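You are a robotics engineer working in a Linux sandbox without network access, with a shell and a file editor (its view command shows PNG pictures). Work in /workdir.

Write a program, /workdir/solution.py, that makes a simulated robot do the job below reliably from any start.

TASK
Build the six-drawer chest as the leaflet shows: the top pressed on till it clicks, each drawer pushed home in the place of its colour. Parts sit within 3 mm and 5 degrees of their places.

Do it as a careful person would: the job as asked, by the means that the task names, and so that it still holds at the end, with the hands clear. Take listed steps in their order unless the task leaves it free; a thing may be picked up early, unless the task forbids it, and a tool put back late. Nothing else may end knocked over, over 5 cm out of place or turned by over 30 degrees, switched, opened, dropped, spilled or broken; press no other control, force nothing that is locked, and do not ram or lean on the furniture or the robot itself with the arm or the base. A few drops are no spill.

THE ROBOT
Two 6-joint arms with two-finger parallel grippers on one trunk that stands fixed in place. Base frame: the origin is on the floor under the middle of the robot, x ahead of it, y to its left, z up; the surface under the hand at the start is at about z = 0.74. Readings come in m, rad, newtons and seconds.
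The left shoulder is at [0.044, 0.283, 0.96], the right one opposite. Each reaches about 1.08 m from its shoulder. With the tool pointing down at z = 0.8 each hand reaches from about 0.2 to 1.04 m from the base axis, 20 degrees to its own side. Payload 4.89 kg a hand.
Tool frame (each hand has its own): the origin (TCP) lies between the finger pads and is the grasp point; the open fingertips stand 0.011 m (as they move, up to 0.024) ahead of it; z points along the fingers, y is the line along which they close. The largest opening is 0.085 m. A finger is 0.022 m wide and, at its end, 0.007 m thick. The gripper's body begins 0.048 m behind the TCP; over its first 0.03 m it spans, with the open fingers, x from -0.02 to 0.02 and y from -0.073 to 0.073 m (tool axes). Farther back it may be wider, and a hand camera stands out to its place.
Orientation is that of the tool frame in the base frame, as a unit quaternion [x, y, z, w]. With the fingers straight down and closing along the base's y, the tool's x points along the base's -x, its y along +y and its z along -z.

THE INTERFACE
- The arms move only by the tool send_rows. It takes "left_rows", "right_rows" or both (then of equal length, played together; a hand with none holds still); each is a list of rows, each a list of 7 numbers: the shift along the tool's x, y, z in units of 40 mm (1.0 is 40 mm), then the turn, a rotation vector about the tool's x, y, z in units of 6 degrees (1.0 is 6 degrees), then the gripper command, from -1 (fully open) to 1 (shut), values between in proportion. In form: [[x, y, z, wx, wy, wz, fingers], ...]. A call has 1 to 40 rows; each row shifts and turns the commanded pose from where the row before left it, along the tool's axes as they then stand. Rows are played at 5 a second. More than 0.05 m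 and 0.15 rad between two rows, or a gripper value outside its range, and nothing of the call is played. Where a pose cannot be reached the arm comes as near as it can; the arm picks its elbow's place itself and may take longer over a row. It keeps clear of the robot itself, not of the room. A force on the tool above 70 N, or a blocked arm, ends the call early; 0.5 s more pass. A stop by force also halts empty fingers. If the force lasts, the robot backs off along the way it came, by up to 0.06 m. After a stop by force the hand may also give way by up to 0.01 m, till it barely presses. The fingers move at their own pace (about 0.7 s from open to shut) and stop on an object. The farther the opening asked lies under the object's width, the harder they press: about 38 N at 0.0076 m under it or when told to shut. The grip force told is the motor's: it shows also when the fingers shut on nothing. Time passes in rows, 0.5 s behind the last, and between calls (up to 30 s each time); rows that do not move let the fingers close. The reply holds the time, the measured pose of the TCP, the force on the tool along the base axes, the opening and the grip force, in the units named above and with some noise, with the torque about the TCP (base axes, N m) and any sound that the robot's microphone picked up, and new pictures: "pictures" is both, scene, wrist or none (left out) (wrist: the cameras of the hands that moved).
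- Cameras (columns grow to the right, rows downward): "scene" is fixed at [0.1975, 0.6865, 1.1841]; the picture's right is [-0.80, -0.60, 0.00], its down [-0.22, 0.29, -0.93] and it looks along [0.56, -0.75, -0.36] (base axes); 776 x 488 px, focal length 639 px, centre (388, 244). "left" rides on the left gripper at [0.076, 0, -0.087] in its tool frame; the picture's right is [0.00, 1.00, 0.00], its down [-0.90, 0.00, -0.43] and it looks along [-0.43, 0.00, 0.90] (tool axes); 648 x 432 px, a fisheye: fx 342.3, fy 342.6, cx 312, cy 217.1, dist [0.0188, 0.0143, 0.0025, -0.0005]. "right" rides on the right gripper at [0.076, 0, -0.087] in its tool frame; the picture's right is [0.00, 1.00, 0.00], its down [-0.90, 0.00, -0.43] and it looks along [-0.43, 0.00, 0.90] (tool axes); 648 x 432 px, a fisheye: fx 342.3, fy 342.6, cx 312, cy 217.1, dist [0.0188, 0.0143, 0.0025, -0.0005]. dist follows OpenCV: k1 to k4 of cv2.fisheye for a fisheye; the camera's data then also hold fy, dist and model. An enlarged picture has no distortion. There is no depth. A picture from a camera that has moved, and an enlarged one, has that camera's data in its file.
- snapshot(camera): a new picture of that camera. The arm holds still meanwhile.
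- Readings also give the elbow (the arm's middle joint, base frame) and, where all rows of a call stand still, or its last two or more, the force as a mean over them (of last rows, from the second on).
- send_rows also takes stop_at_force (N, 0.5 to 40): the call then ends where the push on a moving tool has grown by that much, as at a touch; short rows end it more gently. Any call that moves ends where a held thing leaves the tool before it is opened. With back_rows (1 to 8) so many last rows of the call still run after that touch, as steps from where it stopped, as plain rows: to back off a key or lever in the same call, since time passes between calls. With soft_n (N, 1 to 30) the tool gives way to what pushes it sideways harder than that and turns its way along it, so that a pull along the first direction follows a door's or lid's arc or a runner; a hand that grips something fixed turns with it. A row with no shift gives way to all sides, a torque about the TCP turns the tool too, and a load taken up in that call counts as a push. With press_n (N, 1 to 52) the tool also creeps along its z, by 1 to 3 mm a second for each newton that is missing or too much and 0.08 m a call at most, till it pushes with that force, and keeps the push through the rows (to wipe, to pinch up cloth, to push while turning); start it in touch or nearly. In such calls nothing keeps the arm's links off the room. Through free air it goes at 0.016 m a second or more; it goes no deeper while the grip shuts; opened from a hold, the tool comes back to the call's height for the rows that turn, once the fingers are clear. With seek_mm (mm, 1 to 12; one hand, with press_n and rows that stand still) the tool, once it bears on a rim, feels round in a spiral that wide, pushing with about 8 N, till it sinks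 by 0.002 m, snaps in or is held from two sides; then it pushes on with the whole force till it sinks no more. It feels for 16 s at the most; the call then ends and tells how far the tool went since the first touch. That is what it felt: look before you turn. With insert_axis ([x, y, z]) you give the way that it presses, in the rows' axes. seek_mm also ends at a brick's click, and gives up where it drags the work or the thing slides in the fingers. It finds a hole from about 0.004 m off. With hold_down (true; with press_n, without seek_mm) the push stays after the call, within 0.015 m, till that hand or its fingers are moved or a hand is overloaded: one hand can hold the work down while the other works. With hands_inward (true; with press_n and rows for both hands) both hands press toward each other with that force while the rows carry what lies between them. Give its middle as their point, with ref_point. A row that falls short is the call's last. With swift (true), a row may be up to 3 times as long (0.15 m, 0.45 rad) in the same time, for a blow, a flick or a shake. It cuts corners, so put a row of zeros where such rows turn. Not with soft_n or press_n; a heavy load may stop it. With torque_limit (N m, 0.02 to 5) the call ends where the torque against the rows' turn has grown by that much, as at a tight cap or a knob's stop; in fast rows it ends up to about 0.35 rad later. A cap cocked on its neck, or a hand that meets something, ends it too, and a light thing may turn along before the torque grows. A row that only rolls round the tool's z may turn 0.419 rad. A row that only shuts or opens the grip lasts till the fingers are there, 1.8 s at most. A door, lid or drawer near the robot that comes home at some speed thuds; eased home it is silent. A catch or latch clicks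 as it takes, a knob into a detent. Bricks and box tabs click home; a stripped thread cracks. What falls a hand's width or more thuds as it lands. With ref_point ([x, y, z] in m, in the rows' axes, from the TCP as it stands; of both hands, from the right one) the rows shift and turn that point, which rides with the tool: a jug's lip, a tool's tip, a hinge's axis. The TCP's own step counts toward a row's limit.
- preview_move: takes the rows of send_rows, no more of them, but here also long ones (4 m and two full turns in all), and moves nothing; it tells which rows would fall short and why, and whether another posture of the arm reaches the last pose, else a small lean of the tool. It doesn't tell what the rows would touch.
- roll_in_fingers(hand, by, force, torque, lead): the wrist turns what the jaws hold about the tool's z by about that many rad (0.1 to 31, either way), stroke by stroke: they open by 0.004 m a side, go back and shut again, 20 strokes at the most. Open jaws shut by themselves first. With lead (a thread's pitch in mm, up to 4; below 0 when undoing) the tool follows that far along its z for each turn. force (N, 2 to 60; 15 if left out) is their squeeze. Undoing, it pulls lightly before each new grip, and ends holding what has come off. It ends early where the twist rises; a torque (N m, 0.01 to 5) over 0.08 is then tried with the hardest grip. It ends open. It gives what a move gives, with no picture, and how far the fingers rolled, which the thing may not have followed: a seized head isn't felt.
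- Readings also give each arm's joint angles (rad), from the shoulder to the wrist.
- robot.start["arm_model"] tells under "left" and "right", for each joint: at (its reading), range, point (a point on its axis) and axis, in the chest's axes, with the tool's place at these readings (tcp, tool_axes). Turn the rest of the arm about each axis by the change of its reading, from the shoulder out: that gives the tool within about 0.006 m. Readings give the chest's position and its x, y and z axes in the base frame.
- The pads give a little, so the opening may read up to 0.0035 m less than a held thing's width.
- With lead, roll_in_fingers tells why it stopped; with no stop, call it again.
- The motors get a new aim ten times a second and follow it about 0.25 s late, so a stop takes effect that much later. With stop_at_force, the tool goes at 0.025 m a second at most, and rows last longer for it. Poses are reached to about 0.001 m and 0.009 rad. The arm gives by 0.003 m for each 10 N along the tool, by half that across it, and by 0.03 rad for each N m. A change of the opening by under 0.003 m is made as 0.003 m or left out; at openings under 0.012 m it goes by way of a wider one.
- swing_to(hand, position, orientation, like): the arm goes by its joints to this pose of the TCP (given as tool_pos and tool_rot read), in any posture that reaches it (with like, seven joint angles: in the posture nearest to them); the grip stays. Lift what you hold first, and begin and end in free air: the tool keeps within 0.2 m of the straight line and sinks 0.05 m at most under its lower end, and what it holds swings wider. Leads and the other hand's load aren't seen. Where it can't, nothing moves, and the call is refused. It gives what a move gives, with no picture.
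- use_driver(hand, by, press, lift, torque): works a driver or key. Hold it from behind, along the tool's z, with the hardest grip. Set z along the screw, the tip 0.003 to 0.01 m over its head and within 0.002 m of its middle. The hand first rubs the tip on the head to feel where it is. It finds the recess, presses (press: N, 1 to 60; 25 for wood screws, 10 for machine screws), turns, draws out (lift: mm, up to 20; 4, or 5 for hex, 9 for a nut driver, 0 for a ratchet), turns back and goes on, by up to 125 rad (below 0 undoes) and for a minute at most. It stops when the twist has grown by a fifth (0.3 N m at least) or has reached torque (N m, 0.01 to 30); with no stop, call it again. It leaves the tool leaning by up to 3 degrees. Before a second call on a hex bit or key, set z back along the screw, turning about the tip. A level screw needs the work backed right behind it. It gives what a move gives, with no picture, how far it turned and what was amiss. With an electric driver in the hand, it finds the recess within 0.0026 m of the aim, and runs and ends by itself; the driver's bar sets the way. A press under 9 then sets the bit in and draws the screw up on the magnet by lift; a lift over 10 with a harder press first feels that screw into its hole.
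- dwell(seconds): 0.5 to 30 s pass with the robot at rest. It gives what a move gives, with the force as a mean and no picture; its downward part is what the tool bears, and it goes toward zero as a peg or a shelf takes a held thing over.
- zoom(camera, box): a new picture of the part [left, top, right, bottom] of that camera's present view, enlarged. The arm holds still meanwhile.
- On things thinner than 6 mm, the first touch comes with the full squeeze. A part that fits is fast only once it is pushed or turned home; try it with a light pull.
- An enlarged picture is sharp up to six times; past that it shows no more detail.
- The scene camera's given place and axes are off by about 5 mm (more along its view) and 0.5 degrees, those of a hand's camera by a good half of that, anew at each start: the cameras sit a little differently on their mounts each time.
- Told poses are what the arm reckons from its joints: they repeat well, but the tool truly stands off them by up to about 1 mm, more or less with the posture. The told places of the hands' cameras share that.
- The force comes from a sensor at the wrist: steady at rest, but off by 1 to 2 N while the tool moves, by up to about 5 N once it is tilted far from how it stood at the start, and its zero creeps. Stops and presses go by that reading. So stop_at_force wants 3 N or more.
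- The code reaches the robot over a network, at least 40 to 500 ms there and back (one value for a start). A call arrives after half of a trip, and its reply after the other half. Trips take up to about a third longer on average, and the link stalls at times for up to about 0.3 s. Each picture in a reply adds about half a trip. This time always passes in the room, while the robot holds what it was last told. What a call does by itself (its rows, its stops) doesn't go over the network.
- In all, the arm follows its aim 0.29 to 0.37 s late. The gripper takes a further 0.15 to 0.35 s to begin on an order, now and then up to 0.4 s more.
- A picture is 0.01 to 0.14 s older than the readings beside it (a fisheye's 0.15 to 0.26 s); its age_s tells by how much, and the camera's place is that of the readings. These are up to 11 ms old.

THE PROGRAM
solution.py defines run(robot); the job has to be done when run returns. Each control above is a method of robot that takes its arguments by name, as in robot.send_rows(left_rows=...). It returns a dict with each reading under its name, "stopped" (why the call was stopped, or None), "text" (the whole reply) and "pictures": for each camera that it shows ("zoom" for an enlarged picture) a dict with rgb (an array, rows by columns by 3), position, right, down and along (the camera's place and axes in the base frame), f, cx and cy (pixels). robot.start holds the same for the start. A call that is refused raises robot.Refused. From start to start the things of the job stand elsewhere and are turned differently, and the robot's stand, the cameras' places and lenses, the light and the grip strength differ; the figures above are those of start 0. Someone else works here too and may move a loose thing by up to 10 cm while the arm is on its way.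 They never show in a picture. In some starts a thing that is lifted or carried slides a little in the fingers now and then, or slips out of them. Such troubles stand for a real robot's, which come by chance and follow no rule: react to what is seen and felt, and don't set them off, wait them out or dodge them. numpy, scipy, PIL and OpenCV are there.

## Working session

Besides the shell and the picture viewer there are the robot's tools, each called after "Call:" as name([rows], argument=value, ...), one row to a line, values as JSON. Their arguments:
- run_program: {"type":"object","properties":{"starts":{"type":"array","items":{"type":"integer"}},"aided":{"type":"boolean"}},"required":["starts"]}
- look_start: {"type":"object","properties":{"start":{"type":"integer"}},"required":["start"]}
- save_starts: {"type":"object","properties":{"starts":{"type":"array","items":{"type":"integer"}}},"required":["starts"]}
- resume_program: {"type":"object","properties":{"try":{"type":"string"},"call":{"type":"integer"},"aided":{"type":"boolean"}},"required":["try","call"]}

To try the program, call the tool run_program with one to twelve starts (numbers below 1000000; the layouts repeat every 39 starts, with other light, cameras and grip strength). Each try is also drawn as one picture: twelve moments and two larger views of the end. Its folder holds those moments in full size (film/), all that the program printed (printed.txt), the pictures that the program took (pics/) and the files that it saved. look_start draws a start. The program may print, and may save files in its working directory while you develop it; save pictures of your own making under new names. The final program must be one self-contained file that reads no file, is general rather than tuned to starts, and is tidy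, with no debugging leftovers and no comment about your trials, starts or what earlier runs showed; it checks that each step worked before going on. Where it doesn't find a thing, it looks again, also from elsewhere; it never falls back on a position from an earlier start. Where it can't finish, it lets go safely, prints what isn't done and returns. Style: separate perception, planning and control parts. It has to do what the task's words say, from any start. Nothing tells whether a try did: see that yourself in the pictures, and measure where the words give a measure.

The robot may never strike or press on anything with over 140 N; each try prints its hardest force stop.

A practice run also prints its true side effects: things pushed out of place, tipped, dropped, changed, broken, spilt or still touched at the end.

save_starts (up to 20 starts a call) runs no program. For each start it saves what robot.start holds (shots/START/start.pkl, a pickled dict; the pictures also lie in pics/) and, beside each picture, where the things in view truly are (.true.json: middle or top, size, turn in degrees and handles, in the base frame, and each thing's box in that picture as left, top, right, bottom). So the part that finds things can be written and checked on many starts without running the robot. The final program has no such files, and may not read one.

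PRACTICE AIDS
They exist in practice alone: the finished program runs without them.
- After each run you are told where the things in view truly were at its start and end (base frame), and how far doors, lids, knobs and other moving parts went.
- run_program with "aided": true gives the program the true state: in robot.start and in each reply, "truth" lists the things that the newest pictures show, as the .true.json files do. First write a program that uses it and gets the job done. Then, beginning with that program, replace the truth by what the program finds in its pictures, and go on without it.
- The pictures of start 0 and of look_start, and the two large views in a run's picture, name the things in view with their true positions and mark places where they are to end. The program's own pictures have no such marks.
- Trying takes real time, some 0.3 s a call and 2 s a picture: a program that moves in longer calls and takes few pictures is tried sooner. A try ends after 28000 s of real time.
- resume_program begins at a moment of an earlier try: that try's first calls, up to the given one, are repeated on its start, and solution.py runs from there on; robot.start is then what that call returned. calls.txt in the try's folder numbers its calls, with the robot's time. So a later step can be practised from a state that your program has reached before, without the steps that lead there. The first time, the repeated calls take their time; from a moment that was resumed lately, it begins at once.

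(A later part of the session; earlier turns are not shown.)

```bash
cd /workdir; cat src/p3_planning.py
```

```text
# ======================================================================================
# Planning
# ======================================================================================

class Reach:
    """The geometry of one arm: a turning base, two long links and three wrist joints."""

    SLACK = 10.0                    # kept back from the stretched-out arm
    ROLL_LIMIT = 168.0

    def __init__(self, model, chest_position):
        points, axes = 1000 * (np.array(model["point"]) + chest_position), np.array(model["axis"])
        flat = points - np.outer(points @ axes[1], axes[1])
        self.base = points[0]
        self.aside = (points[6] - points[0]) @ axes[1]
        self.links = np.linalg.norm(flat[3] - flat[1]), np.linalg.norm(flat[4] - flat[3])
        self.wrist_length = abs((points[6] - points[5]) @ axes[5])
        self.tool_length = (1000 * (np.array(model["tcp"]) + chest_position) - points[5]) @ model["tool_axes"][2]

    def posture(self, tool):
        """The base's turn, the end of the forearm, and the two bends of the wrist."""
        last = tool[:3, 3] - self.tool_length * tool[:3, 2]
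        x, y, _ = last - self.base
        swing = np.arctan2(y, x) - np.arcsin(self.aside / max(np.hypot(x, y), 200))
        normal = np.array([-np.sin(swing), np.cos(swing), 0])
        link = np.cross(tool[:3, 2], normal)
        first = last - self.wrist_length * link / np.linalg.norm(link)
        return np.degrees(swing), first - self.aside * normal, first, last

    def spare(self, tool):
        """How much farther the arm could stretch; negative where it cannot take the pose."""
        _, forearm_end, first, last = self.posture(tool)
        if -tool[:3, 0] @ (last - first) / self.wrist_length < np.cos(np.radians(self.ROLL_LIMIT)):
            return -1.0
        return sum(self.links) - self.SLACK - np.linalg.norm(forearm_end - self.base)

    def boxes(self, tool):
        """The forearm and the wrist."""
        _, forearm_end, first, last = self.posture(tool)
        span = forearm_end - self.base
        length = min(np.linalg.norm(span), sum(self.links))
        along = span / np.linalg.norm(span)
        upward = np.array([0, 0, 1]) - along[2] * along
        foot = (length ** 2 + self.links[0] ** 2 - self.links[1] ** 2) / (2 * length)
        rise = np.sqrt(max(self.links[0] ** 2 - foot ** 2, 0))
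        elbow = self.base + foot * along + rise * upward / np.linalg.norm(upward)
        rods = []
        for start, end in ((elbow, forearm_end), (forearm_end, first), (first, last)):
            rod_length = np.linalg.norm(end - start)
            placed = pose(start, Rotation.align_vectors([end - start], [(0, 0, 1)])[0].as_matrix())
            rods.append(Boxes.spanning([((-45, 45), (-45, 45), (-55, rod_length + 45))]).at(placed))
        return Boxes.joined(rods)

    def between(self, start, end, step, angle_step):
        """Poses along a straight line, turning the way round that the wrist allows."""
        def coordinates(tool):
            lean = Rotation.align_vectors([tool[:3, 2]], [(0, 0, -1)])[0]
            swing = self.posture(tool)[0]
            yaw = heading(pose(rotation=lean.inv().as_matrix()) @ tool @ turn(y=180))
            return np.array([*tool[:3, 3], *lean.as_rotvec(degrees=True), swing + wrap(yaw - swing)])

        first = coordinates(start)
        change = coordinates(end) - first
        angle = np.linalg.norm(change[3:6]) + abs(change[6])
        count = int(max(np.linalg.norm(change[:3]) / step, angle / angle_step) - 1e-6) + 1
        return [pose(each[:3]) @ turn(*each[3:6]) @ tool_pose((0, 0, 0), each[6], 0)
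                for each in first + np.outer(np.arange(1, count + 1) / count, change)]


def plan_route(reach, start, goal, clearance, margin=14.0):
    """Corner poses of a free way from start to goal: straight, over the top or by a detour; else None."""
    def raised(tool, height):
        corner = shift(z=max(height - tool[2, 3], 0)) @ tool
        inward = (reach.base - tool[:3, 3]) * (1, 1, 0)
        for _ in range(20):
            if reach.spare(corner) < 0:
                corner = pose(10 * inward / np.linalg.norm(inward)) @ corner
        return corner

    def free(first, last):
        tools = reach.between(first, last, 12, 4)
        for tool in tools[::-4] + tools:
            needed = min(margin, *(room - 0.5 + 0.15 * max(np.linalg.norm(tool[:3, 3] - end[:3, 3]) - 40, 0)
                                   for end, room in ends))
            if reach.spare(tool) < least_spare or clearance(tool) < needed:
                return False
        return True

    ends = [(start, clearance(start)), (goal, clearance(goal))]
    least_spare = min(reach.spare(start), 0) - 3
    if reach.spare(goal) < 0:
        return None
    if free(start, goal):
        return [goal]
    for height in min(start[2, 3], goal[2, 3]) + np.arange(40, 480, 40):
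        corners = [start, raised(start, height), raised(goal, height), goal]
        if all(free(*leg) for leg in (corners[1:3], corners[:2], corners[2:])):
            return corners[1:]
    return detour(reach, start, goal, free)


def detour(reach, start, goal, free, tries=250):
    """Grows free ways out of both ends, through random corners above the line between them, till two meet."""
    def nearest(ways):
        return ways[:1] + sorted(ways[1:], key=lambda way: np.linalg.norm(offset(way[-1], corner)[0]))[:3]

    dice = np.random.default_rng(0)
    line = reach.between(start, goal, 20, 10)
    outward, back = [[start]], [[goal]]
    for _ in range(tries):
        place, stance = (line[dice.choice((0, -1, dice.integers(len(line))))] for _ in range(2))
        corner = pose(place[:3, 3] + dice.uniform((-140, -180, 20), (100, 180, 240)), stance[:3, :3])
        joins = [next((way for way in nearest(ways) if free(way[-1], corner)), None) for ways in (outward, back)]
        if all(joins):
            return [*joins[0][1:], corner, *joins[1][::-1]]
        for ways, way in zip((outward, back), joins):
            if way:
                ways.append([*way, corner])
    return None


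def viewing_pose(target, yaw, pitch, distance):
    """The tool pose that puts the target in the part of the picture which the fingers leave free."""
    tool = tool_pose((0, 0, 0), yaw, pitch)
    return pose(target - transform(tool, np.array([76, 0, -87]) + distance * np.array([-0.2, 0, 0.98]))) @ tool


def most_different(tools, count):
    """Some of the poses, turned as far from one another as they can be."""
    chosen = tools[:1]
    while len(chosen) < min(count, len(tools)):
        chosen.append(max(tools, key=lambda tool: min(np.linalg.norm(offset(tool, each)[1]) for each in chosen)))
    return chosen


# The bench stands in a corner: the two walls and the window with its sill, relative to the frame.
ROOM = Boxes.spanning([((-2000, 600), (-900, -720), (-750, 1500)), ((420, 600), (-900, 1500), (-750, 1500)),
                       ((-2000, -456), (-720, -512), (540, 1500))])


class Scene:
    """What is known to stand on the table."""

    def __init__(self):
        self.frame = None
        self.datum = None           # the frame's pose as the survey found it
        self.parts = []
        self.colours = None         # of the drawers, by row from the bottom and column from the left
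        self.leaflet = Boxes.spanning([])
        self.stands = Boxes.spanning([])
        self.surveyed = False

    @property
    def bodies(self):
        return [self.frame, *self.parts] if self.frame else []

    @property
    def board_height(self):
        return self.frame.pose[2, 3] if self.frame else TABLE_HEIGHT + BOARD_THICKNESS

    def without(self, *bodies):
        return [body for body in self.bodies if body not in bodies]

    def built_in(self, *ignored):
        return [part for part in self.parts if part.seat is not None and part not in ignored]

    def loose(self, *ignored):
        return [part for part in self.parts if part.seat is None and part not in ignored]

    def missing(self):
        """The kind of each part whose place is not known."""
        return [shape for shape, count in KIT.items() for _ in range(count - sum(part.shape is shape for part in self.parts))]

    def chest(self, *ignored):
        """The frame with what is built into it, as one body."""
        return Body(assembled(self.built_in(*ignored)), self.datum)

    def move_frame(self, frame_pose):
        self.frame.pose = frame_pose
        for part in self.built_in():
            part.pose = frame_pose @ part.seat

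    def free_places(self, places, drawers, *spaces):
        """Those of the places where one of the drawers would lie clear of all else, and of the spaces."""
        ignored = drawers if len(drawers) == 1 else ()
        taken = Boxes.joined([self.stands, self.leaflet, *spaces, *(body.hull for body in self.without(*ignored))])
        return [place for place in places if DRAWER.hull.at(place).clearance(taken) > 6]

    @property
    def walls(self):
        return ROOM.at(self.frame.pose) if self.frame else Boxes.spanning([])

    def obstacles(self, *ignored):
        """The table and what is on it; till the survey is done, all that could stand there."""
        height = self.board_height + (0 if self.surveyed else 255)
        table = Boxes.spanning([((450, 1400), (-1000, 1000), (500, height))])
        return Boxes.joined([table, self.leaflet, *(body.hull for body in self.without(*ignored))])


@dataclass
class Step:
    """One part to build in: its seat relative to the frame, and the height of the opening above the seat."""
    title: str
    shape: Shape
    seat: np.ndarray
    colour: str = "grey"
    headroom: float = np.inf

    @property
    def outward(self):
        """The way out of the seat."""
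        return np.array((-1, 0, 0) if self.shape in (SHELF, DRAWER) else (0, 0, 1))

    def suits(self, part):
        return (part.shape, part.colour) == (self.shape, self.colour)


def leaflet_steps(colours):
    """The steps in the leaflet's order, with the drawers' colours by row and column."""
    sides = list(zip(("left", "right"), COLUMNS))
    steps = [Step(f"the {side} upright", UPRIGHT, shift(-1.5, y, FLOOR))
             for side, y in zip(("right", "middle", "left"), POST_ROWS)]
    steps.append(Step("the back sheet", BACK, shift(54.6, 0, FLOOR) @ turn(z=90)))
    steps.append(Step("the top", TOP, shift(z=POST_TOP)))
    for row, z in zip(("lower", "upper"), RIB_TOPS):
        steps += [Step(f"the {row} {side} shelf", SHELF, shift(FRONT + 1, y, z)) for side, y in sides]
    floors, ceilings = (FLOOR, *np.add(RIB_TOPS, SHELF_THICKNESS)), (*np.subtract(RIB_TOPS, LIP), POST_TOP)
    for row, pair, floor, ceiling in zip(("bottom", "middle", "top"), colours, floors, ceilings):
        steps += [Step(f"the {row} {side} drawer", DRAWER, shift(FRONT, y, floor), colour, ceiling - floor)
                  for (side, y), colour in zip(sides, pair)]
    return steps


def feeding_path(step):
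    """Poses, relative to the seat, that feed a shelf or a drawer in as far as the fingers can follow.

    A shelf goes in well above its ribs. A drawer has little room under the lip of the shelf
    above: tilted, it tucks its upper rear edge under the lip, and then lifts the lower one in.
    """
    if step.shape is SHELF:
        return [shift(-out, 0, 7) for out in (134, 120, 28)]
    low = min(step.headroom - 31.5, 2.0)
    return [shift(x, 0, z) @ turn(y=tilt) @ shift(-112) for x, z, tilt in (
        (-26, low, 10), (-11, low, 10), (-2.2, low, 10), (-2.2, 1.9, 10), (4, 1.7, 5), (14, 1.2, 0), (69, 1.2, 0))]


def way_in(step):
    """Poses, relative to the seat, through which a hand has to be able to carry the step's part."""
    if step.shape in (SHELF, DRAWER):
        return feeding_path(step)
    return [shift(z=z) for z in {UPRIGHT: (0, 134), BACK: (40, 134), TOP: (0, 25)}[step.shape]]


def spare_places():
    """Places on the board where a drawer can wait, relative to the frame."""
    return [shift(x, y) @ turn(z=yaw) @ shift(-52) for yaw in (0, -45, -90)
            for y in (*range(-160, -440, -20), 65, -65) for x in (-160, -110, -60, 0)]


def lane(step):
    """The space in front of an opening that a part and the fingers need, relative to the frame."""
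    return Boxes.spanning([((-170, 0), (-52, 52), (-12, 60))]).at(step.seat)


@dataclass(eq=False)
class Grip:
    """A way to hold a part: the tool's pose relative to it, its width between the pads, and the opening before."""
    tool: np.ndarray
    width: float
    opening: float


UPRIGHT_GRIP = Grip(tool_pose((0, 0, 113), 0, 45), 9, 32)
# The back sheet leaves its rack held by one end of its upper edge, and goes into the frame held by the other.
BACK_GRIPS = Grip(tool_pose((-45, 0, 120), 0, 45), 3, 32), Grip(tool_pose((33, 0, 120), 180, 50), 3, 32)


def top_grip(side, pitch):
    return Grip(tool_pose((-1.4, 0, 37), 90 * side, pitch), 14, 45)


def shelf_grip(pitch):
    """Across the front end, with the fingertips just clear of the board."""
    depth = fingertip(55) * np.cos(np.radians(pitch)) + 11 * np.sin(np.radians(pitch))
    return Grip(tool_pose((5, 0, depth + 3.5 - RISER_HEIGHT), 0, pitch), 55.2, 68)


def drawer_grip(along, yaw, pitch, opening=66):
    return Grip(tool_pose((along, 0, 30), yaw, pitch), 53.8, opening)


def drawer_grips():
    """The ways to hold a drawer only to move it: across its body, else by one wall."""
    across = [drawer_grip(along, yaw, pitch, opening) for along, yaw, pitch, opening
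              in itertools.product((25, 55, 90), (0, 180), (0, 15, 30), (68, 61))]
    by_side = [Grip(tool_pose((55, side * 25.65, 36), yaw, pitch), 2.5, 16)
               for side, yaw, pitch in itertools.product((-1, 1), (0, 180), (0, 20))]
    by_back = [Grip(tool_pose((109, 0, 36), yaw, pitch), 6, 20) for yaw, pitch in itertools.product((-90, 90), (0, 15))]
    return across, by_side + by_back


def squared(part_pose, tool, grip):
    """Where a part goes when the pads close on it: square to them and midway between them."""
    in_hand = inverse(tool) @ part_pose
    normal = in_hand[:3, :3] @ grip.tool[:3, 1]
    motion = pose(rotation=Rotation.align_vectors([(0, 1, 0)], [normal])[0].as_matrix())
    in_hand = motion @ in_hand
    in_hand[1, 3] -= transform(in_hand, grip.tool[:3, 3])[1]
    return tool @ in_hand


def pushing_poses(shape):
    """Ways for the shut fingers to touch a part so as to push it home, relative to the part."""
    def corner_at(point, yaw, pitch):
        return tool_pose(point, yaw, pitch) @ shift(11 * np.sign(pitch), 0, -fingertip(0))

    if shape is SHELF:
        return [corner_at((0, 0, -1), 0, 35)]
    if shape is DRAWER:
        return [corner_at((KNOB[0][0], 0, np.mean(KNOB[2])), 0, 35)]
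    point, yaws = ((-1.4, 0, 36), (90, -90)) if shape is TOP else ((0, 0, 118), (0, 180))
    return [tool_pose(point, yaw, pitch) @ shift(-11 * np.sign(pitch), 0, -fingertip(0))
            for pitch in (0, 12, 24, 36) for yaw in yaws]
```

```bash
cd /workdir; cat src/p4_control.py src/p5_job.py
```

```text
# ======================================================================================
# Control
# ======================================================================================

class Arm:
    """One arm with its gripper and camera."""

    def __init__(self, robot, hand):
        self.robot, self.hand = robot, hand
        self.side = 1 if hand == "left" else -1
        self.reach = Reach(robot.start["arm_model"][hand], robot.start["chest position"])
        self.clicks = 0             # how many were heard during this arm's moves
        self._read(robot.start)
        self.aim = self.tool        # the commanded pose, from which the next row starts
        self.command = -1.0
        self.camera = Camera(robot, hand, self.tool)
        self.held = None
        self.in_hand = None         # the held part's pose relative to the tool
        self.grip = None
        self.taken_from = None      # where the held part rested
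        self.dice = np.random.default_rng(1)

    def _read(self, reply):
        def value(name):
            return np.asarray(reply[f"{self.hand}_{name}"], float)

        self.tool = pose(1000 * value("tool_pos"), Rotation.from_quat(value("tool_rot")).as_matrix())
        self.force = value("mean force" if f"{self.hand}_mean force" in reply else "ft_force")
        self.opening = float(np.clip(1000 * value("finger_gap"), 0, FULL_OPENING))
        self.clicks += any(sound in reply["text"].partition("heard:")[2] for sound in ("snap", "click"))

    def hold(self, body):
        self.held, self.in_hand = body, inverse(self.tool) @ body.pose

    def tool_for(self, part_pose):
        """The tool pose that puts the held part there."""
        return part_pose @ inverse(self.in_hand)

    def from_own_side(self, sheet_pose):
        """The pose of the held sheet, turned end for end if that brings the hand to its own side."""
        return max(sheet_pose, sheet_pose @ turn(z=180), key=lambda each: self.side * self.tool_for(each)[1, 3])

    def boxes(self, tool=None, opening=None):
        tool = self.tool if tool is None else tool
        gripper = gripper_boxes(self.opening if opening is None else opening)
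        return Boxes.joined([gripper.at(tool), self.reach.boxes(tool)])

    def _send(self, rows, aim, **options):
        """Plays rows that end at aim; gives the reason if the robot stopped them."""
        try:
            reply = self.robot.send_rows(**{f"{self.hand}_rows": rows}, pictures="none", **options)
        except self.robot.Refused as refusal:
            raise Trouble(f"a move of the {self.hand} arm was refused: {refusal}") from refusal
        self._read(reply)
        self.aim = self.tool if reply["stopped"] else aim
        debug_reply(self, reply)  # DBG
        if self.held:
            self.held.pose = self.tool @ self.in_hand
            too_thin_to_tell = self.grip.width < 7
            if "left the tool" in reply["text"] if too_thin_to_tell else self.opening < self.grip.width - 5:
                part, self.held = self.held, None
                raise Lost(part, self.hand, self.taken_from)
        return reply["stopped"]

    def _play(self, poses, **options):
        for start in range(0, len(poses), 40):
            tools = [self.aim, *poses[start:start + 40]]
            steps = np.array([np.concatenate(offset(*pair)) for pair in zip(tools, tools[1:])])
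            steps = np.where(np.abs(steps) < 1e-6, 0, steps / (40, 40, 40, 6, 6, 6))
            stopped = self._send([[*step, self.command] for step in steps.tolist()], tools[-1], **options)
            if stopped:
                return stopped
        return None

    def _path(self, corners, step, angle_step, pause):
        poses = [self.aim]
        for corner in corners:
            poses += self.reach.between(poses[-1], corner, step, angle_step) + [corner] * pause
        return poses[1:] + poses[-1:] * (2 - pause)

    def move(self, *corners, step=None):
        """Goes through free air along straight lines."""
        step = step or (30 if self.held else 45)
        stopped = self._play(self._path(corners, step, min(step / 5, 8), 1))
        if stopped:
            raise Trouble(f"the {self.hand} arm was stopped: {stopped}")
        distance, angle = offset(self.aim, self.tool)
        if np.linalg.norm(distance) > 10:
            self.aim = self.tool
            raise Trouble(f"the {self.hand} arm fell short by {np.linalg.norm(distance):.0f} mm")
        # Each landing scatters a little; only the part of the error that lasts is taken into the aim.
        share = 1.0 if np.linalg.norm(distance) > 1.5 or np.linalg.norm(angle) > 0.7 else 0.25
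        self.aim = self.aim @ pose(share * distance) @ turn(*share * angle)

    def feel(self, *corners, force, step):
        """Goes along straight lines till it meets something; tells whether it did."""
        return bool(self._play(self._path(corners, step, max(step / 3, 0.4), 0), stop_at_force=force))

    def press(self, way, force):
        """Aims so far into what the tool touches, then eases off again."""
        start = self.aim
        self.feel(pose(way) @ start, force=force, step=2)
        self._play(self._path([start], 5, 1, 0))

    def settle(self, part_pose, points, tolerance, tries=10):
        """Brings points of the held part to within tolerance (its own axes) of where part_pose has them.

        The joints stick, so that small corrections do nothing: the arm steps off and lands afresh.
        """
        for attempt in range(tries):
            if attempt:
                signs = self.dice.choice((-1, 1), 3)
                aside = self.tool_for(part_pose @ shift(-1.5, 1.5 * signs[0], 1.5)) @ turn(*0.5 * signs)
                self.move(aside, self.tool_for(part_pose), step=10)
            else:
                self.move(self.tool_for(part_pose), step=10)
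            error = transform(inverse(part_pose) @ self.held.pose, points) - points
            if (np.abs(error) <= np.multiply(tolerance, 1 + 0.1 * attempt)).all():
                break
        debug_print("  settled after", attempt + 1, error.round(2).tolist())  # DBG

    def set_opening(self, opening):
        self.command = float(np.clip(1 - 2 * opening / FULL_OPENING, -1, 1))
        self._send([[0.0] * 6 + [self.command]], self.aim)

    def grasp(self, part, grip):
        self.set_opening(0)
        if abs(self.opening - grip.width + 1) > 4:
            self.set_opening(grip.opening)
            raise Trouble(f"the {self.hand} hand did not close on the {part.name}")
        self.grip, self.taken_from = grip, part.pose
        part.pose = squared(part.pose, self.tool, grip)
        self.hold(part)

    def let_go(self, opening):
        self.held = None
        self.set_opening(opening)
# ======================================================================================
# The job
# ======================================================================================

class Cell:
    """Both arms and the scene: safe travel, and looking at things."""

    def __init__(self, robot):
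        self.robot = robot
        self.arms = {hand: Arm(robot, hand) for hand in ("left", "right")}
        self.left, self.right = self.arms.values()
        self.scene = Scene()

    @property
    def clicks(self):
        return self.left.clicks + self.right.clicks

    def other(self, arm):
        return self.right if arm is self.left else self.left

    def clearance_for(self, arm):
        """A function that tells how clear the arm and its load would be at a tool pose."""
        obstacles = Boxes.joined([self.scene.obstacles(arm.held), self.scene.walls])
        neighbour = self.other(arm).boxes()

        def clearance(tool):
            load = [arm.held.shape.hull.at(tool @ arm.in_hand)] if arm.held else []
            moving = Boxes.joined([arm.boxes(tool), *load])
            return min(moving.clearance(obstacles), moving.clearance(neighbour) - 15)
        return clearance

    def route(self, arm, goal):
        return plan_route(arm.reach, arm.aim, goal, self.clearance_for(arm))

    def travel(self, arm, goal):
        corners = self.route(arm, goal)
        if corners is None and not self.other(arm).held:
            self.park(self.other(arm))
            corners = self.route(arm, goal)
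        if corners is None:
            raise Trouble(f"the {arm.hand} arm has no free way to {goal[:3, 3].round()}")
        arm.move(*corners)

    def home(self, arm):
        """Where an arm waits: out of the other's way, and the right one clear of the window."""
        middle = self.scene.frame.pose[1, 3] if self.scene.frame else 0
        return tool_pose((470, middle + (500 if arm is self.left else -280), 1120), 0, 0)

    def park(self, arm):
        home = self.home(arm)
        if np.linalg.norm(offset(arm.tool, home)[0]) > 10:
            corners = self.route(arm, home)
            if corners is None:
                raise Trouble(f"the {arm.hand} arm has no free way back")
            arm.move(*corners)

    def look(self, arm, points):
        blockers = Boxes.joined(gripper_boxes(each.opening).at(each.tool) for each in self.arms.values())
        return arm.camera.look(arm.tool, points, blockers)

    def viewpoints(self, arm, target, distances, yaw, pitch):
        """The poses from which the arm can view the target, the near ones in the given direction first."""
        clearance = self.clearance_for(arm)
        choices = sorted(itertools.product(spread(90, 15), range(0, 60, 10), distances),
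                         key=lambda each: np.hypot((each[0] - yaw) / 2, each[1] - pitch) + each[2] / 4)
        tools = (viewing_pose(target, *choice) for choice in choices)
        return (tool for tool in tools if arm.reach.spare(tool) > 10 and clearance(tool) > 15)

    def go_to_view(self, arm, target, distance, yaw=0, pitch=10):
        for tool in itertools.islice(self.viewpoints(arm, target, distance + np.array([0, 45, 90]), yaw, pitch), 10):
            corners = self.route(arm, tool)
            if corners:
                return arm.move(*corners)
        raise Trouble(f"the {arm.hand} camera finds no place to view {np.round(target)} from")

    def view_region(self, arm, middle, half_size, yaw=0, pitch=10):
        """A picture of a level rectangle."""
        self.go_to_view(arm, middle, 430, yaw, pitch)
        return self.look(arm, middle + grid((-1, 1), (-1, 1), (0,)) * (*half_size, 0))

    def views_around(self, arm, middle, points, count):
        """Pictures of the points from up to count sides that differ as much as they can."""
        self.park(self.other(arm))
        tools = most_different(list(self.viewpoints(arm, middle, [360, 440], 0, 0)), count)
        views = []
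        for tool in sorted(tools, key=lambda each: arm.side * heading(each @ turn(y=180))):
            corners = self.route(arm, tool)
            if corners:
                arm.move(*corners)
                views.append(self.look(arm, points))
        return views

    def nearer_arm(self, point):
        return self.left if point[1] > 0 else self.right


class Survey:
    """Finds the frame, calibrates the cameras on it, finds the parts and reads the leaflet."""

    def __init__(self, cell):
        self.cell, self.scene = cell, cell.scene

    def run(self):
        for _ in range(3):
            try:
                self.find_frame()
                self.calibrate()
                self.read_leaflet()
                self.find_parts()
                break
            except Trouble as trouble:
                print(f"The survey: {trouble}")
        else:
            raise Trouble("the survey did not succeed")
        stands = [Boxes.spanning([span]).at(part.pose) for part in self.scene.parts for span in STANDS.get(part.shape, ())]
        self.scene.stands = Boxes.joined(stands)

    def find_frame(self):
        cell = self.cell
        for y, yaw in ((-80, 0), (160, 0), (-260, 0), (-80, 30), (160, -30)):
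            middle = np.array([820, y, self.scene.board_height])
            arm = cell.nearer_arm(middle)
            cell.park(cell.other(arm))
            view = cell.view_region(arm, middle + (0, 0, 50), (160, 200), yaw)
            poses = level_poses(FRAME, [view], middle, (160, 200), spread(20, 5))
            found = find(FRAME, [view], poses, 1, arm_error=(3, 0.3))
            if found:
                self.scene.frame = found[0]
                return
        raise Trouble("the chest's frame is not to be seen")

    def calibrate(self):
        """Views the frame from several sides, which tells both its place and the cameras' mounting."""
        cell, frame = self.cell, self.scene.frame
        middle, corners = transform(frame.pose, (0, 0, 65)), frame.hull.corners()
        by_arm = [cell.views_around(arm, middle, corners, 4) for arm in (cell.right, cell.left)]
        views = [*by_arm[0], *by_arm[1]]
        freedom = {frame: ((6, 6, 6, FIXED, FIXED, 2), (0, 0, 0))}
        refine(views, [frame], freedom, (4, 4, *COARSE_TO_FINE, 0.12), arm_error=(0.3, 0.03), mount_error=(6, 0.4))
        debug_print("frame", describe(frame.pose), [round(support(frame, [view]), 2) for view in views])  # DBG
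        debug_print("mounts", [describe(arm.camera.mount_error) for arm in cell.arms.values()])  # DBG
        if any(len(each) < 3 or support(frame, each) < FOUND for each in by_arm):
            raise Trouble("the pictures of the frame do not agree")
        self.scene.datum = frame.pose

    def read_leaflet(self):
        """Reads the drawers' colours from two places, which also tells where the leaflet stands."""
        cell, frame = self.cell, self.scene.frame
        readings, sightlines = [], []
        for y, yaw in ((-250, 0), (-250, -30), (-400, 0), (-100, 0), (-250, 30), (100, 0), (300, 0), (300, 30)):
            middle = transform(frame.pose, (150, y, 40))
            arm = cell.nearer_arm(middle)
            cell.park(cell.other(arm))
            cell.go_to_view(arm, middle, 330, yaw, 30)
            wide = cell.look(arm, middle + np.array([(0, -170, -40), (0, 170, 60)]))
            glimpse = read_leaflet(wide, least_fill=0.1)
            if not glimpse:
                continue
            spot = wide.pose[:3, 3] + 330 * wide.ray(glimpse[1])
            close = cell.look(arm, spot + np.array([(0, -55, 0), (0, 55, 0)]))
            reading = read_leaflet(close, least_fill=0.3)
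            if reading:
                readings.append(reading[0])
                sightlines.append((close.pose[:3, 3], close.ray(reading[1])))
                if readings.count(reading[0]) == 2:
                    drawing = triangulate(sightlines)
                    self.scene.colours = reading[0]
                    self.scene.leaflet = Boxes.spanning([((-25, 200), (-190, 190), (-50, 220))]).at(pose(drawing))
                    debug_print("leaflet", reading[0], drawing.round())  # DBG
                    return
        raise Trouble("the leaflet's drawing of the finished chest cannot be read")

    def find_parts(self):
        """Looks all over the board, and from other sides as long as a loose part is missing."""
        cell, scene = self.cell, self.scene
        remembered, scene.parts = scene.loose(), scene.built_in()
        scene.surveyed = False
        views = []
        for sweep, (yaw, x) in enumerate(((0, -80), (0, 90), (35, -40), (-35, -120), (-35, 90))):
            for y in (-380, -220, -40, 180, 340)[::-1 if sweep % 2 else 1]:
                middle = transform(scene.frame.pose, (x, y, 20))
                arm = cell.nearer_arm(middle)
                cell.park(cell.other(arm))
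                views.append(cell.view_region(arm, middle, (170, 170), yaw))
            self.find_resting(views[-5:], remembered)
            while sweep and scene.missing() and self.find_fallen(views):
                self.find_resting(views[:5], remembered)
            if not scene.missing():
                break
        else:
            print("Not seen:", ", ".join(shape.name for shape in scene.missing()))
        scene.surveyed = True

    def find_resting(self, views, remembered):
        """Adds the missing parts that are where they were, or that rest level on the board or on their stands."""
        scene = self.scene
        for shape in KIT:
            likely = [part.pose for part in remembered if part.shape is shape and stands_free(part, scene.bodies)]
            middle = transform(scene.frame.pose, (-70, 0, RISER_HEIGHT if shape is SHELF else 0))
            racks_known = remembered and shape in (UPRIGHT, BACK)
            for yaws in (spread(180, 5)[:-1],) if shape is DRAWER else (spread(15, 5), spread(90, 5)[:-1]):
                count = scene.missing().count(shape)
                if count:
                    poses = level_poses(shape, [] if racks_known else views, middle, (220, 520), yaws)
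                    found = find(shape, views, poses, count, scene.bodies, likely)
                    scene.parts, likely = scene.parts + found, []
                    debug_print("found", [(each.name, describe(inverse(scene.frame.pose) @ each.pose)) for each in found])  # DBG

    def find_fallen(self, views):
        """Adds one missing part that lies anyhow, after a look at it from all sides; tells whether there was one."""
        cell, scene = self.cell, self.scene
        corners = space_corners(views)
        corners = corners[Boxes.joined([scene.leaflet, *(body.hull for body in scene.bodies)]).distances(corners[:, :3, 3]) > 2]
        candidates = [each for shape in KIT if shape in scene.missing()
                      for each in fallen_candidates(shape, views, corners, scene.bodies)]
        for _, part in sorted(candidates, key=lambda each: -each[0])[:2]:
            points = (part.hull.corners()[:, None] + 12 * CORNER_SIGNS).reshape(-1, 3)
            close = [view for arm in cell.arms.values() for view in cell.views_around(arm, part.centre, points, 3)]
            views += close
            rating = right_way_up(part, close, scene.bodies)
            debug_print("fallen", part.name, round(rating, 2), describe(inverse(scene.frame.pose) @ part.pose), len(close))  # DBG
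            debug_draw("fallen " + part.name, close, [part], scene.bodies)  # DBG
            if rating >= FOUND and stands_free(part, scene.bodies):
                scene.parts.append(part)
                return True
        return False
```

```bash
cd /workdir; cat src/p6_handle.py; cat src/dbg.py
```

```text
class Handler:
    """Takes parts up, measures them in the fingers, hands them over and puts them down."""

    HOVER = 55.0

    def __init__(self, cell):
        self.cell, self.scene = cell, cell.scene

    def room(self, arm, tool, opening, part):
        """How clear the arm would be of the scene, but for the part, and of the other arm at its home."""
        boxes, other = arm.boxes(tool, opening), self.cell.other(arm)
        return min(boxes.clearance(self.scene.obstacles(part)), boxes.clearance(self.scene.walls) - 14,
                   boxes.clearance(other.boxes(self.cell.home(other))) - 35)

    def ease_at(self, arm, part, tools, opening):
        """How easily the arm can work on the part at the tool poses; negative if it cannot."""
        spare = min(arm.reach.spare(tool) for tool in tools)
        if spare < 0:
            return spare
        return min(spare / 8, min(self.room(arm, tool, opening, part) for tool in tools) - 1, 6)

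    def ease(self, arm, part, grip, places):
        """How easily the arm can take the part by this grip and bring it to the places."""
        ease = self.ease_at(arm, part, [shift(z=z) @ part.pose @ grip.tool for z in (0, 18, 36, self.HOVER)], grip.opening)
        if ease > 0 and places:
            ease = min(ease, self.ease_at(arm, part, [place @ grip.tool for place in places], grip.width + 10))
        return ease

    def easiest(self, parts, grips, places):
        """The arm, part and grip that suit best, or None; of equals, the arm on whose side the part lies."""
        ways = list(itertools.product(self.cell.arms.values(), parts, grips))
        eases = [self.ease(*way, places) * (1 + way[0].side * way[1].centre[1] / 5000) for way in ways]
        debug_print("  eases", np.round(eases, 1).tolist() if len(eases) < 20 else max(eases))  # DBG
        return ways[np.argmax(eases)] if ways and max(eases) > 0 else None

    def still_there(self, arm, part):
        """Looks at a resting part once more; tells whether it is where it was thought to be."""
        view, others = self.cell.look(arm, part.hull.corners()), self.scene.without(part)
        seen = Body(part.shape, part.pose)
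        refine([view], [seen], resting_freedom(seen), COARSE_TO_FINE, others)
        rating = support(seen, [view], others, least=0.1)
        debug_print("  still there", part.name, round(rating, 2), describe(inverse(part.pose) @ seen.pose))  # DBG
        debug_draw("there " + part.name, [view], [seen], others)  # DBG
        if rating >= FOUND:
            if len(part.shape.marks):
                right_way_round(seen, [view], others)
            part.pose = seen.pose
        return rating >= FOUND

    def close_in(self, arm, part, grip):
        """From above the part, goes down and grips it."""
        goal = part.pose @ grip.tool
        above = shift(z=arm.tool[2, 3] - goal[2, 3]) @ goal
        arm.move(above)
        if arm.feel(goal, force=6, step=5):
            arm.move(above, step=15)
            raise Trouble(f"the fingers met something on their way down to the {part.name}")
        arm.grasp(part, grip)

    def pick(self, arm, part, grip):
        cell, planned = self.cell, part.pose
        cell.park(cell.other(arm))
        arm.set_opening(grip.opening)
        cell.travel(arm, shift(z=self.HOVER) @ part.pose @ grip.tool)
        if not self.still_there(arm, part) or np.linalg.norm(offset(planned, part.pose)[0]) > 10:
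            raise Trouble(f"the {part.name} is no longer where it was")
        self.close_in(arm, part, grip)
        arm.move(shift(z=self.HOVER) @ arm.aim, step=12)
        self.gauge(arm, part.hull.corners())

    def release(self, arm, opening, away):
        arm.let_go(opening)
        arm.move(pose(away) @ arm.aim, step=15)

    def lower(self, arm, place):
        """Brings the held part from above to a place near the board, feeling for what may have come to lie there."""
        above = arm.tool_for(shift(z=max(self.scene.board_height + 48 - place[2, 3], 0)) @ place)
        self.cell.travel(arm, above)
        if arm.feel(arm.tool_for(place), force=5, step=5):
            arm.move(above, step=15)
            raise Trouble(f"the {arm.held.name} met something on its way down")

    def put_down(self, arm, place):
        part = arm.held
        self.lower(arm, shift(z=RACK_HEIGHT + 6) @ place)
        self.measure(arm, part.hull.corners())
        arm.settle(shift(z=RACK_HEIGHT + 4) @ place, part.shape.inner[[0, -1]], (1, 0.5, 1.5))
        self.set_down(arm, place[2, 3])

    def set_down(self, arm, height):
        """Lowers the held part straight down till it rests, at that height at the lowest, and lets go."""
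        part = arm.held
        arm.feel(shift(z=height - 1 - part.pose[2, 3]) @ arm.aim, force=4, step=3)
        self.release(arm, arm.grip.opening, (0, 0, self.HOVER))
        part.pose = shift(*part.pose[:2, 3], height) @ turn(z=heading(part.pose))

    def put_back(self, arm):
        """Returns the held part to where it was taken from, through the other hand if it came that way."""
        if arm.grip is BACK_GRIPS[1]:
            arm = self.hand_over(arm, BACK_GRIPS[0])
        self.put_down(arm, arm.taken_from)

    def hand_over(self, giver, grip):
        """Passes the back sheet to the other hand, which grips it from the other end; gives that hand."""
        cell, part, taker = self.cell, giver.held, self.cell.other(giver)
        meeting = giver.from_own_side(shift(650, 0, self.scene.board_height + 150) @ turn(z=90))
        cell.travel(giver, giver.tool_for(meeting))
        taker.set_opening(grip.opening)
        cell.go_to_view(taker, part.centre, 300, 30 * giver.side, 40)
        self.gauge(giver, part.hull.corners(), taker)
        cell.travel(giver, giver.tool_for(meeting))
        cell.travel(taker, shift(z=self.HOVER) @ part.pose @ grip.tool)
        self.close_in(taker, part, grip)
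        taker.taken_from = giver.taken_from
        self.release(giver, giver.grip.opening, (0, 0, self.HOVER))
        cell.park(giver)
        return taker

    def gauge(self, arm, points, helper=None, places=()):
        """Measures the held part, and checks that, as it sits in the fingers, it can be brought to the places."""
        part = arm.held
        if not self.measure(arm, points, helper):
            raise Trouble(f"the {part.name} is not seen where the fingers should have it")
        for tool in map(arm.tool_for, places):
            if arm.reach.spare(tool) < -Reach.SLACK / 2 or self.room(arm, tool, arm.opening, part) < 0:
                raise Trouble(f"the {part.name} sits askew in the fingers")

    def measure(self, arm, points, helper=None):
        """Measures the held part against the chest, in pictures of the given points; tells whether it was seen."""
        part, scene, chest = arm.held, self.scene, self.scene.chest()
        views = [self.cell.look(each, points) for each in (arm, helper) if each]
        seen = Body(part.shape, part.pose)
        rating = fit_held(seen, arm.tool, chest, views, scene.loose(part))
        debug_print("  gauge", part.name, round(rating, 2), "moved", describe(inverse(part.pose) @ seen.pose), "frame", describe(chest.pose))  # DBG
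        debug_print("        part in frame", describe(inverse(chest.pose) @ seen.pose))  # DBG
        debug_draw("gauge " + part.name, views, [seen, chest], scene.loose(part))  # DBG
        if rating >= FOUND:
            scene.move_frame(chest.pose)
            part.pose = seen.pose
            arm.hold(part)
        return rating >= FOUND

    def move_drawer(self, drawers, places):
        """Puts one of the drawers at the first of the places that a hand can bring it to, and gives it."""
        for grips in drawer_grips():
            able = [drawer for drawer in drawers if self.easiest([drawer], grips, [])]
            for place in places if able else ():
                way = self.easiest(able, grips, [place, shift(z=self.HOVER) @ place])
                if way:
                    self.pick(*way)
                    self.put_down(way[0], place)
                    return way[1]
        raise Trouble(f"no hand can move a {drawers[0].name} from where it lies")


import time as _time
_T0 = _time.time()
def debug_print(*a):
    with open("log.txt", "a") as f: print(f"[{_time.time()-_T0:4.0f}]", *a, file=f)
def describe(m):
    return "(%.2f %.2f %.2f | %.2f %.2f %.2f)" % (*m[:3, 3], *Rotation.from_matrix(m[:3, :3]).as_euler("xyz", degrees=True))
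_N = [0]
def overlay(view, bodies, others=()):
    im = ((view.rgb[:, :, ::-1] / 255.) ** 0.8 * 255).astype(np.uint8).copy()
    for b in bodies:
        s = Sighting(view, b, [*bodies, *others])
        if not len(s.edges): continue
        pts, across, off, st, w = s.measure(0.2)
        ok = ((np.abs(off) < 1.6 * w[:, None]) & (st > 0)).any(1)
        for q, k in zip(view.project(pts)[0], ok):
            cv2.circle(im, tuple(((q - 0.5) * 16).astype(int)), 8, (0, 255, 0) if k else (255, 0, 255), -1, cv2.LINE_AA, 4)
    return im
def debug_draw(tag, views, bodies, others=()):
    _N[0] += 1
    if not views: return
    cv2.imwrite(f"d{_N[0]:03d}_{tag.replace(' ', '_')}.jpg", np.hstack([overlay(v, bodies, others) for v in views]), [cv2.IMWRITE_JPEG_QUALITY, 92])
import pickle as _pickle, base64 as _b64
VERBOSE = [False]
def debug_reply(arm, reply):
    extra = [l for l in reply["text"].split("\n") if not l.startswith(("left_", "right_", "time:", "chest ", "left joints allow", "right joints allow"))]
    extra = [l for l in extra if not l.startswith("stops so far")]
    if any("leant" in l for l in extra): print("LEANT", arm.robot.n, extra)
    if VERBOSE[0] or extra or reply["stopped"]:
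        d, a = offset(arm.aim, arm.tool)
        debug_print(f"    #{arm.robot.n} t={reply['time']:.0f}", arm.hand, arm.tool[:3, 3].round(1), "err", (arm.tool[:3, 3] - arm.aim[:3, 3]).round(1), a.round(1), "F", arm.force.round(1), "T", reply[arm.hand + "_ft_torque"], "gap", round(arm.opening, 1), "|", " / ".join(extra)[:400])
class Counting:
    def __init__(s, robot, n=0):
        s._r = robot; s.n = n; s.start = dict(robot.start); s.Refused = robot.Refused; s.last = robot.start
    def __getattr__(s, name):
        f = getattr(s._r, name)
        def call(*a, **k):
            s.n += 1; s.last = f(*a, **k); return s.last
        return call
SHAPES = lambda: {s.name: s for s in (FRAME, UPRIGHT, BACK, TOP, SHELF, DRAWER)}
def checkpoint(b, tag):
    sc = b.scene; bodies = sc.bodies
    st = dict(n=b.robot.n, tag=tag, bodies=[(x.shape.name, x.pose, x.colour, x.seat) for x in bodies], colours=sc.colours, datum=sc.datum, stands=(sc.stands.centres, sc.stands.axes, sc.stands.halves),
              leaflet=(sc.leaflet.centres, sc.leaflet.axes, sc.leaflet.halves), model=b.robot.start["arm_model"], taken={h: a.taken_from for h, a in b.arms.items()},
              arms={h: (a.aim, a.command, a.camera.mount_error, bodies.index(a.held) if a.held else None, a.in_hand, a.grip and (a.grip.tool, a.grip.width, a.grip.opening)) for h, a in b.arms.items()})
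    _pickle.dump(st, open(f"state_{b.robot.n:04d}.pkl", "wb"))
    debug_print(f"CHECKPOINT call {b.robot.n} t={b.robot.last.get('time')} {tag}")
def restore(builder, st):
    b = builder.cell
    bodies = [Body(SHAPES()[n], p, c, s) for n, p, c, s in st["bodies"]]
    sc = b.scene; sc.frame, sc.parts, sc.colours, sc.leaflet, sc.surveyed = bodies[0], bodies[1:], st["colours"], Boxes(*st["leaflet"]), True
    sc.datum = st.get("datum", sc.frame.pose)
    if "stands" in st: sc.stands = Boxes(*st["stands"])
    for h, (aim, cmd, me, held, inh, grip) in st["arms"].items():
        a = b.arms[h]; a.aim, a.command, a.camera.mount_error, a.in_hand = aim, cmd, me, inh
        a.grip = grip and next((g for g in BACK_GRIPS if np.allclose(g.tool, grip[0])), Grip(*grip))
        a.taken_from = st.get("taken", {}).get(h)
        a.held = bodies[held] if held is not None else None
    for step in leaflet_steps(sc.colours):
        for part in sc.built_in():
            if part.shape is step.shape and np.linalg.norm(part.seat[:3, 3] - step.seat[:3, 3]) < 6:
                part.seat = step.seat; builder.done[step.title] = b.right, part
STATE = None
STOP_AT_TROUBLE = False
def debug_robot(robot):
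    r = Counting(robot, STATE["n"] if STATE else 0)
    if STATE: r.start["arm_model"] = STATE["model"]
    return r
```

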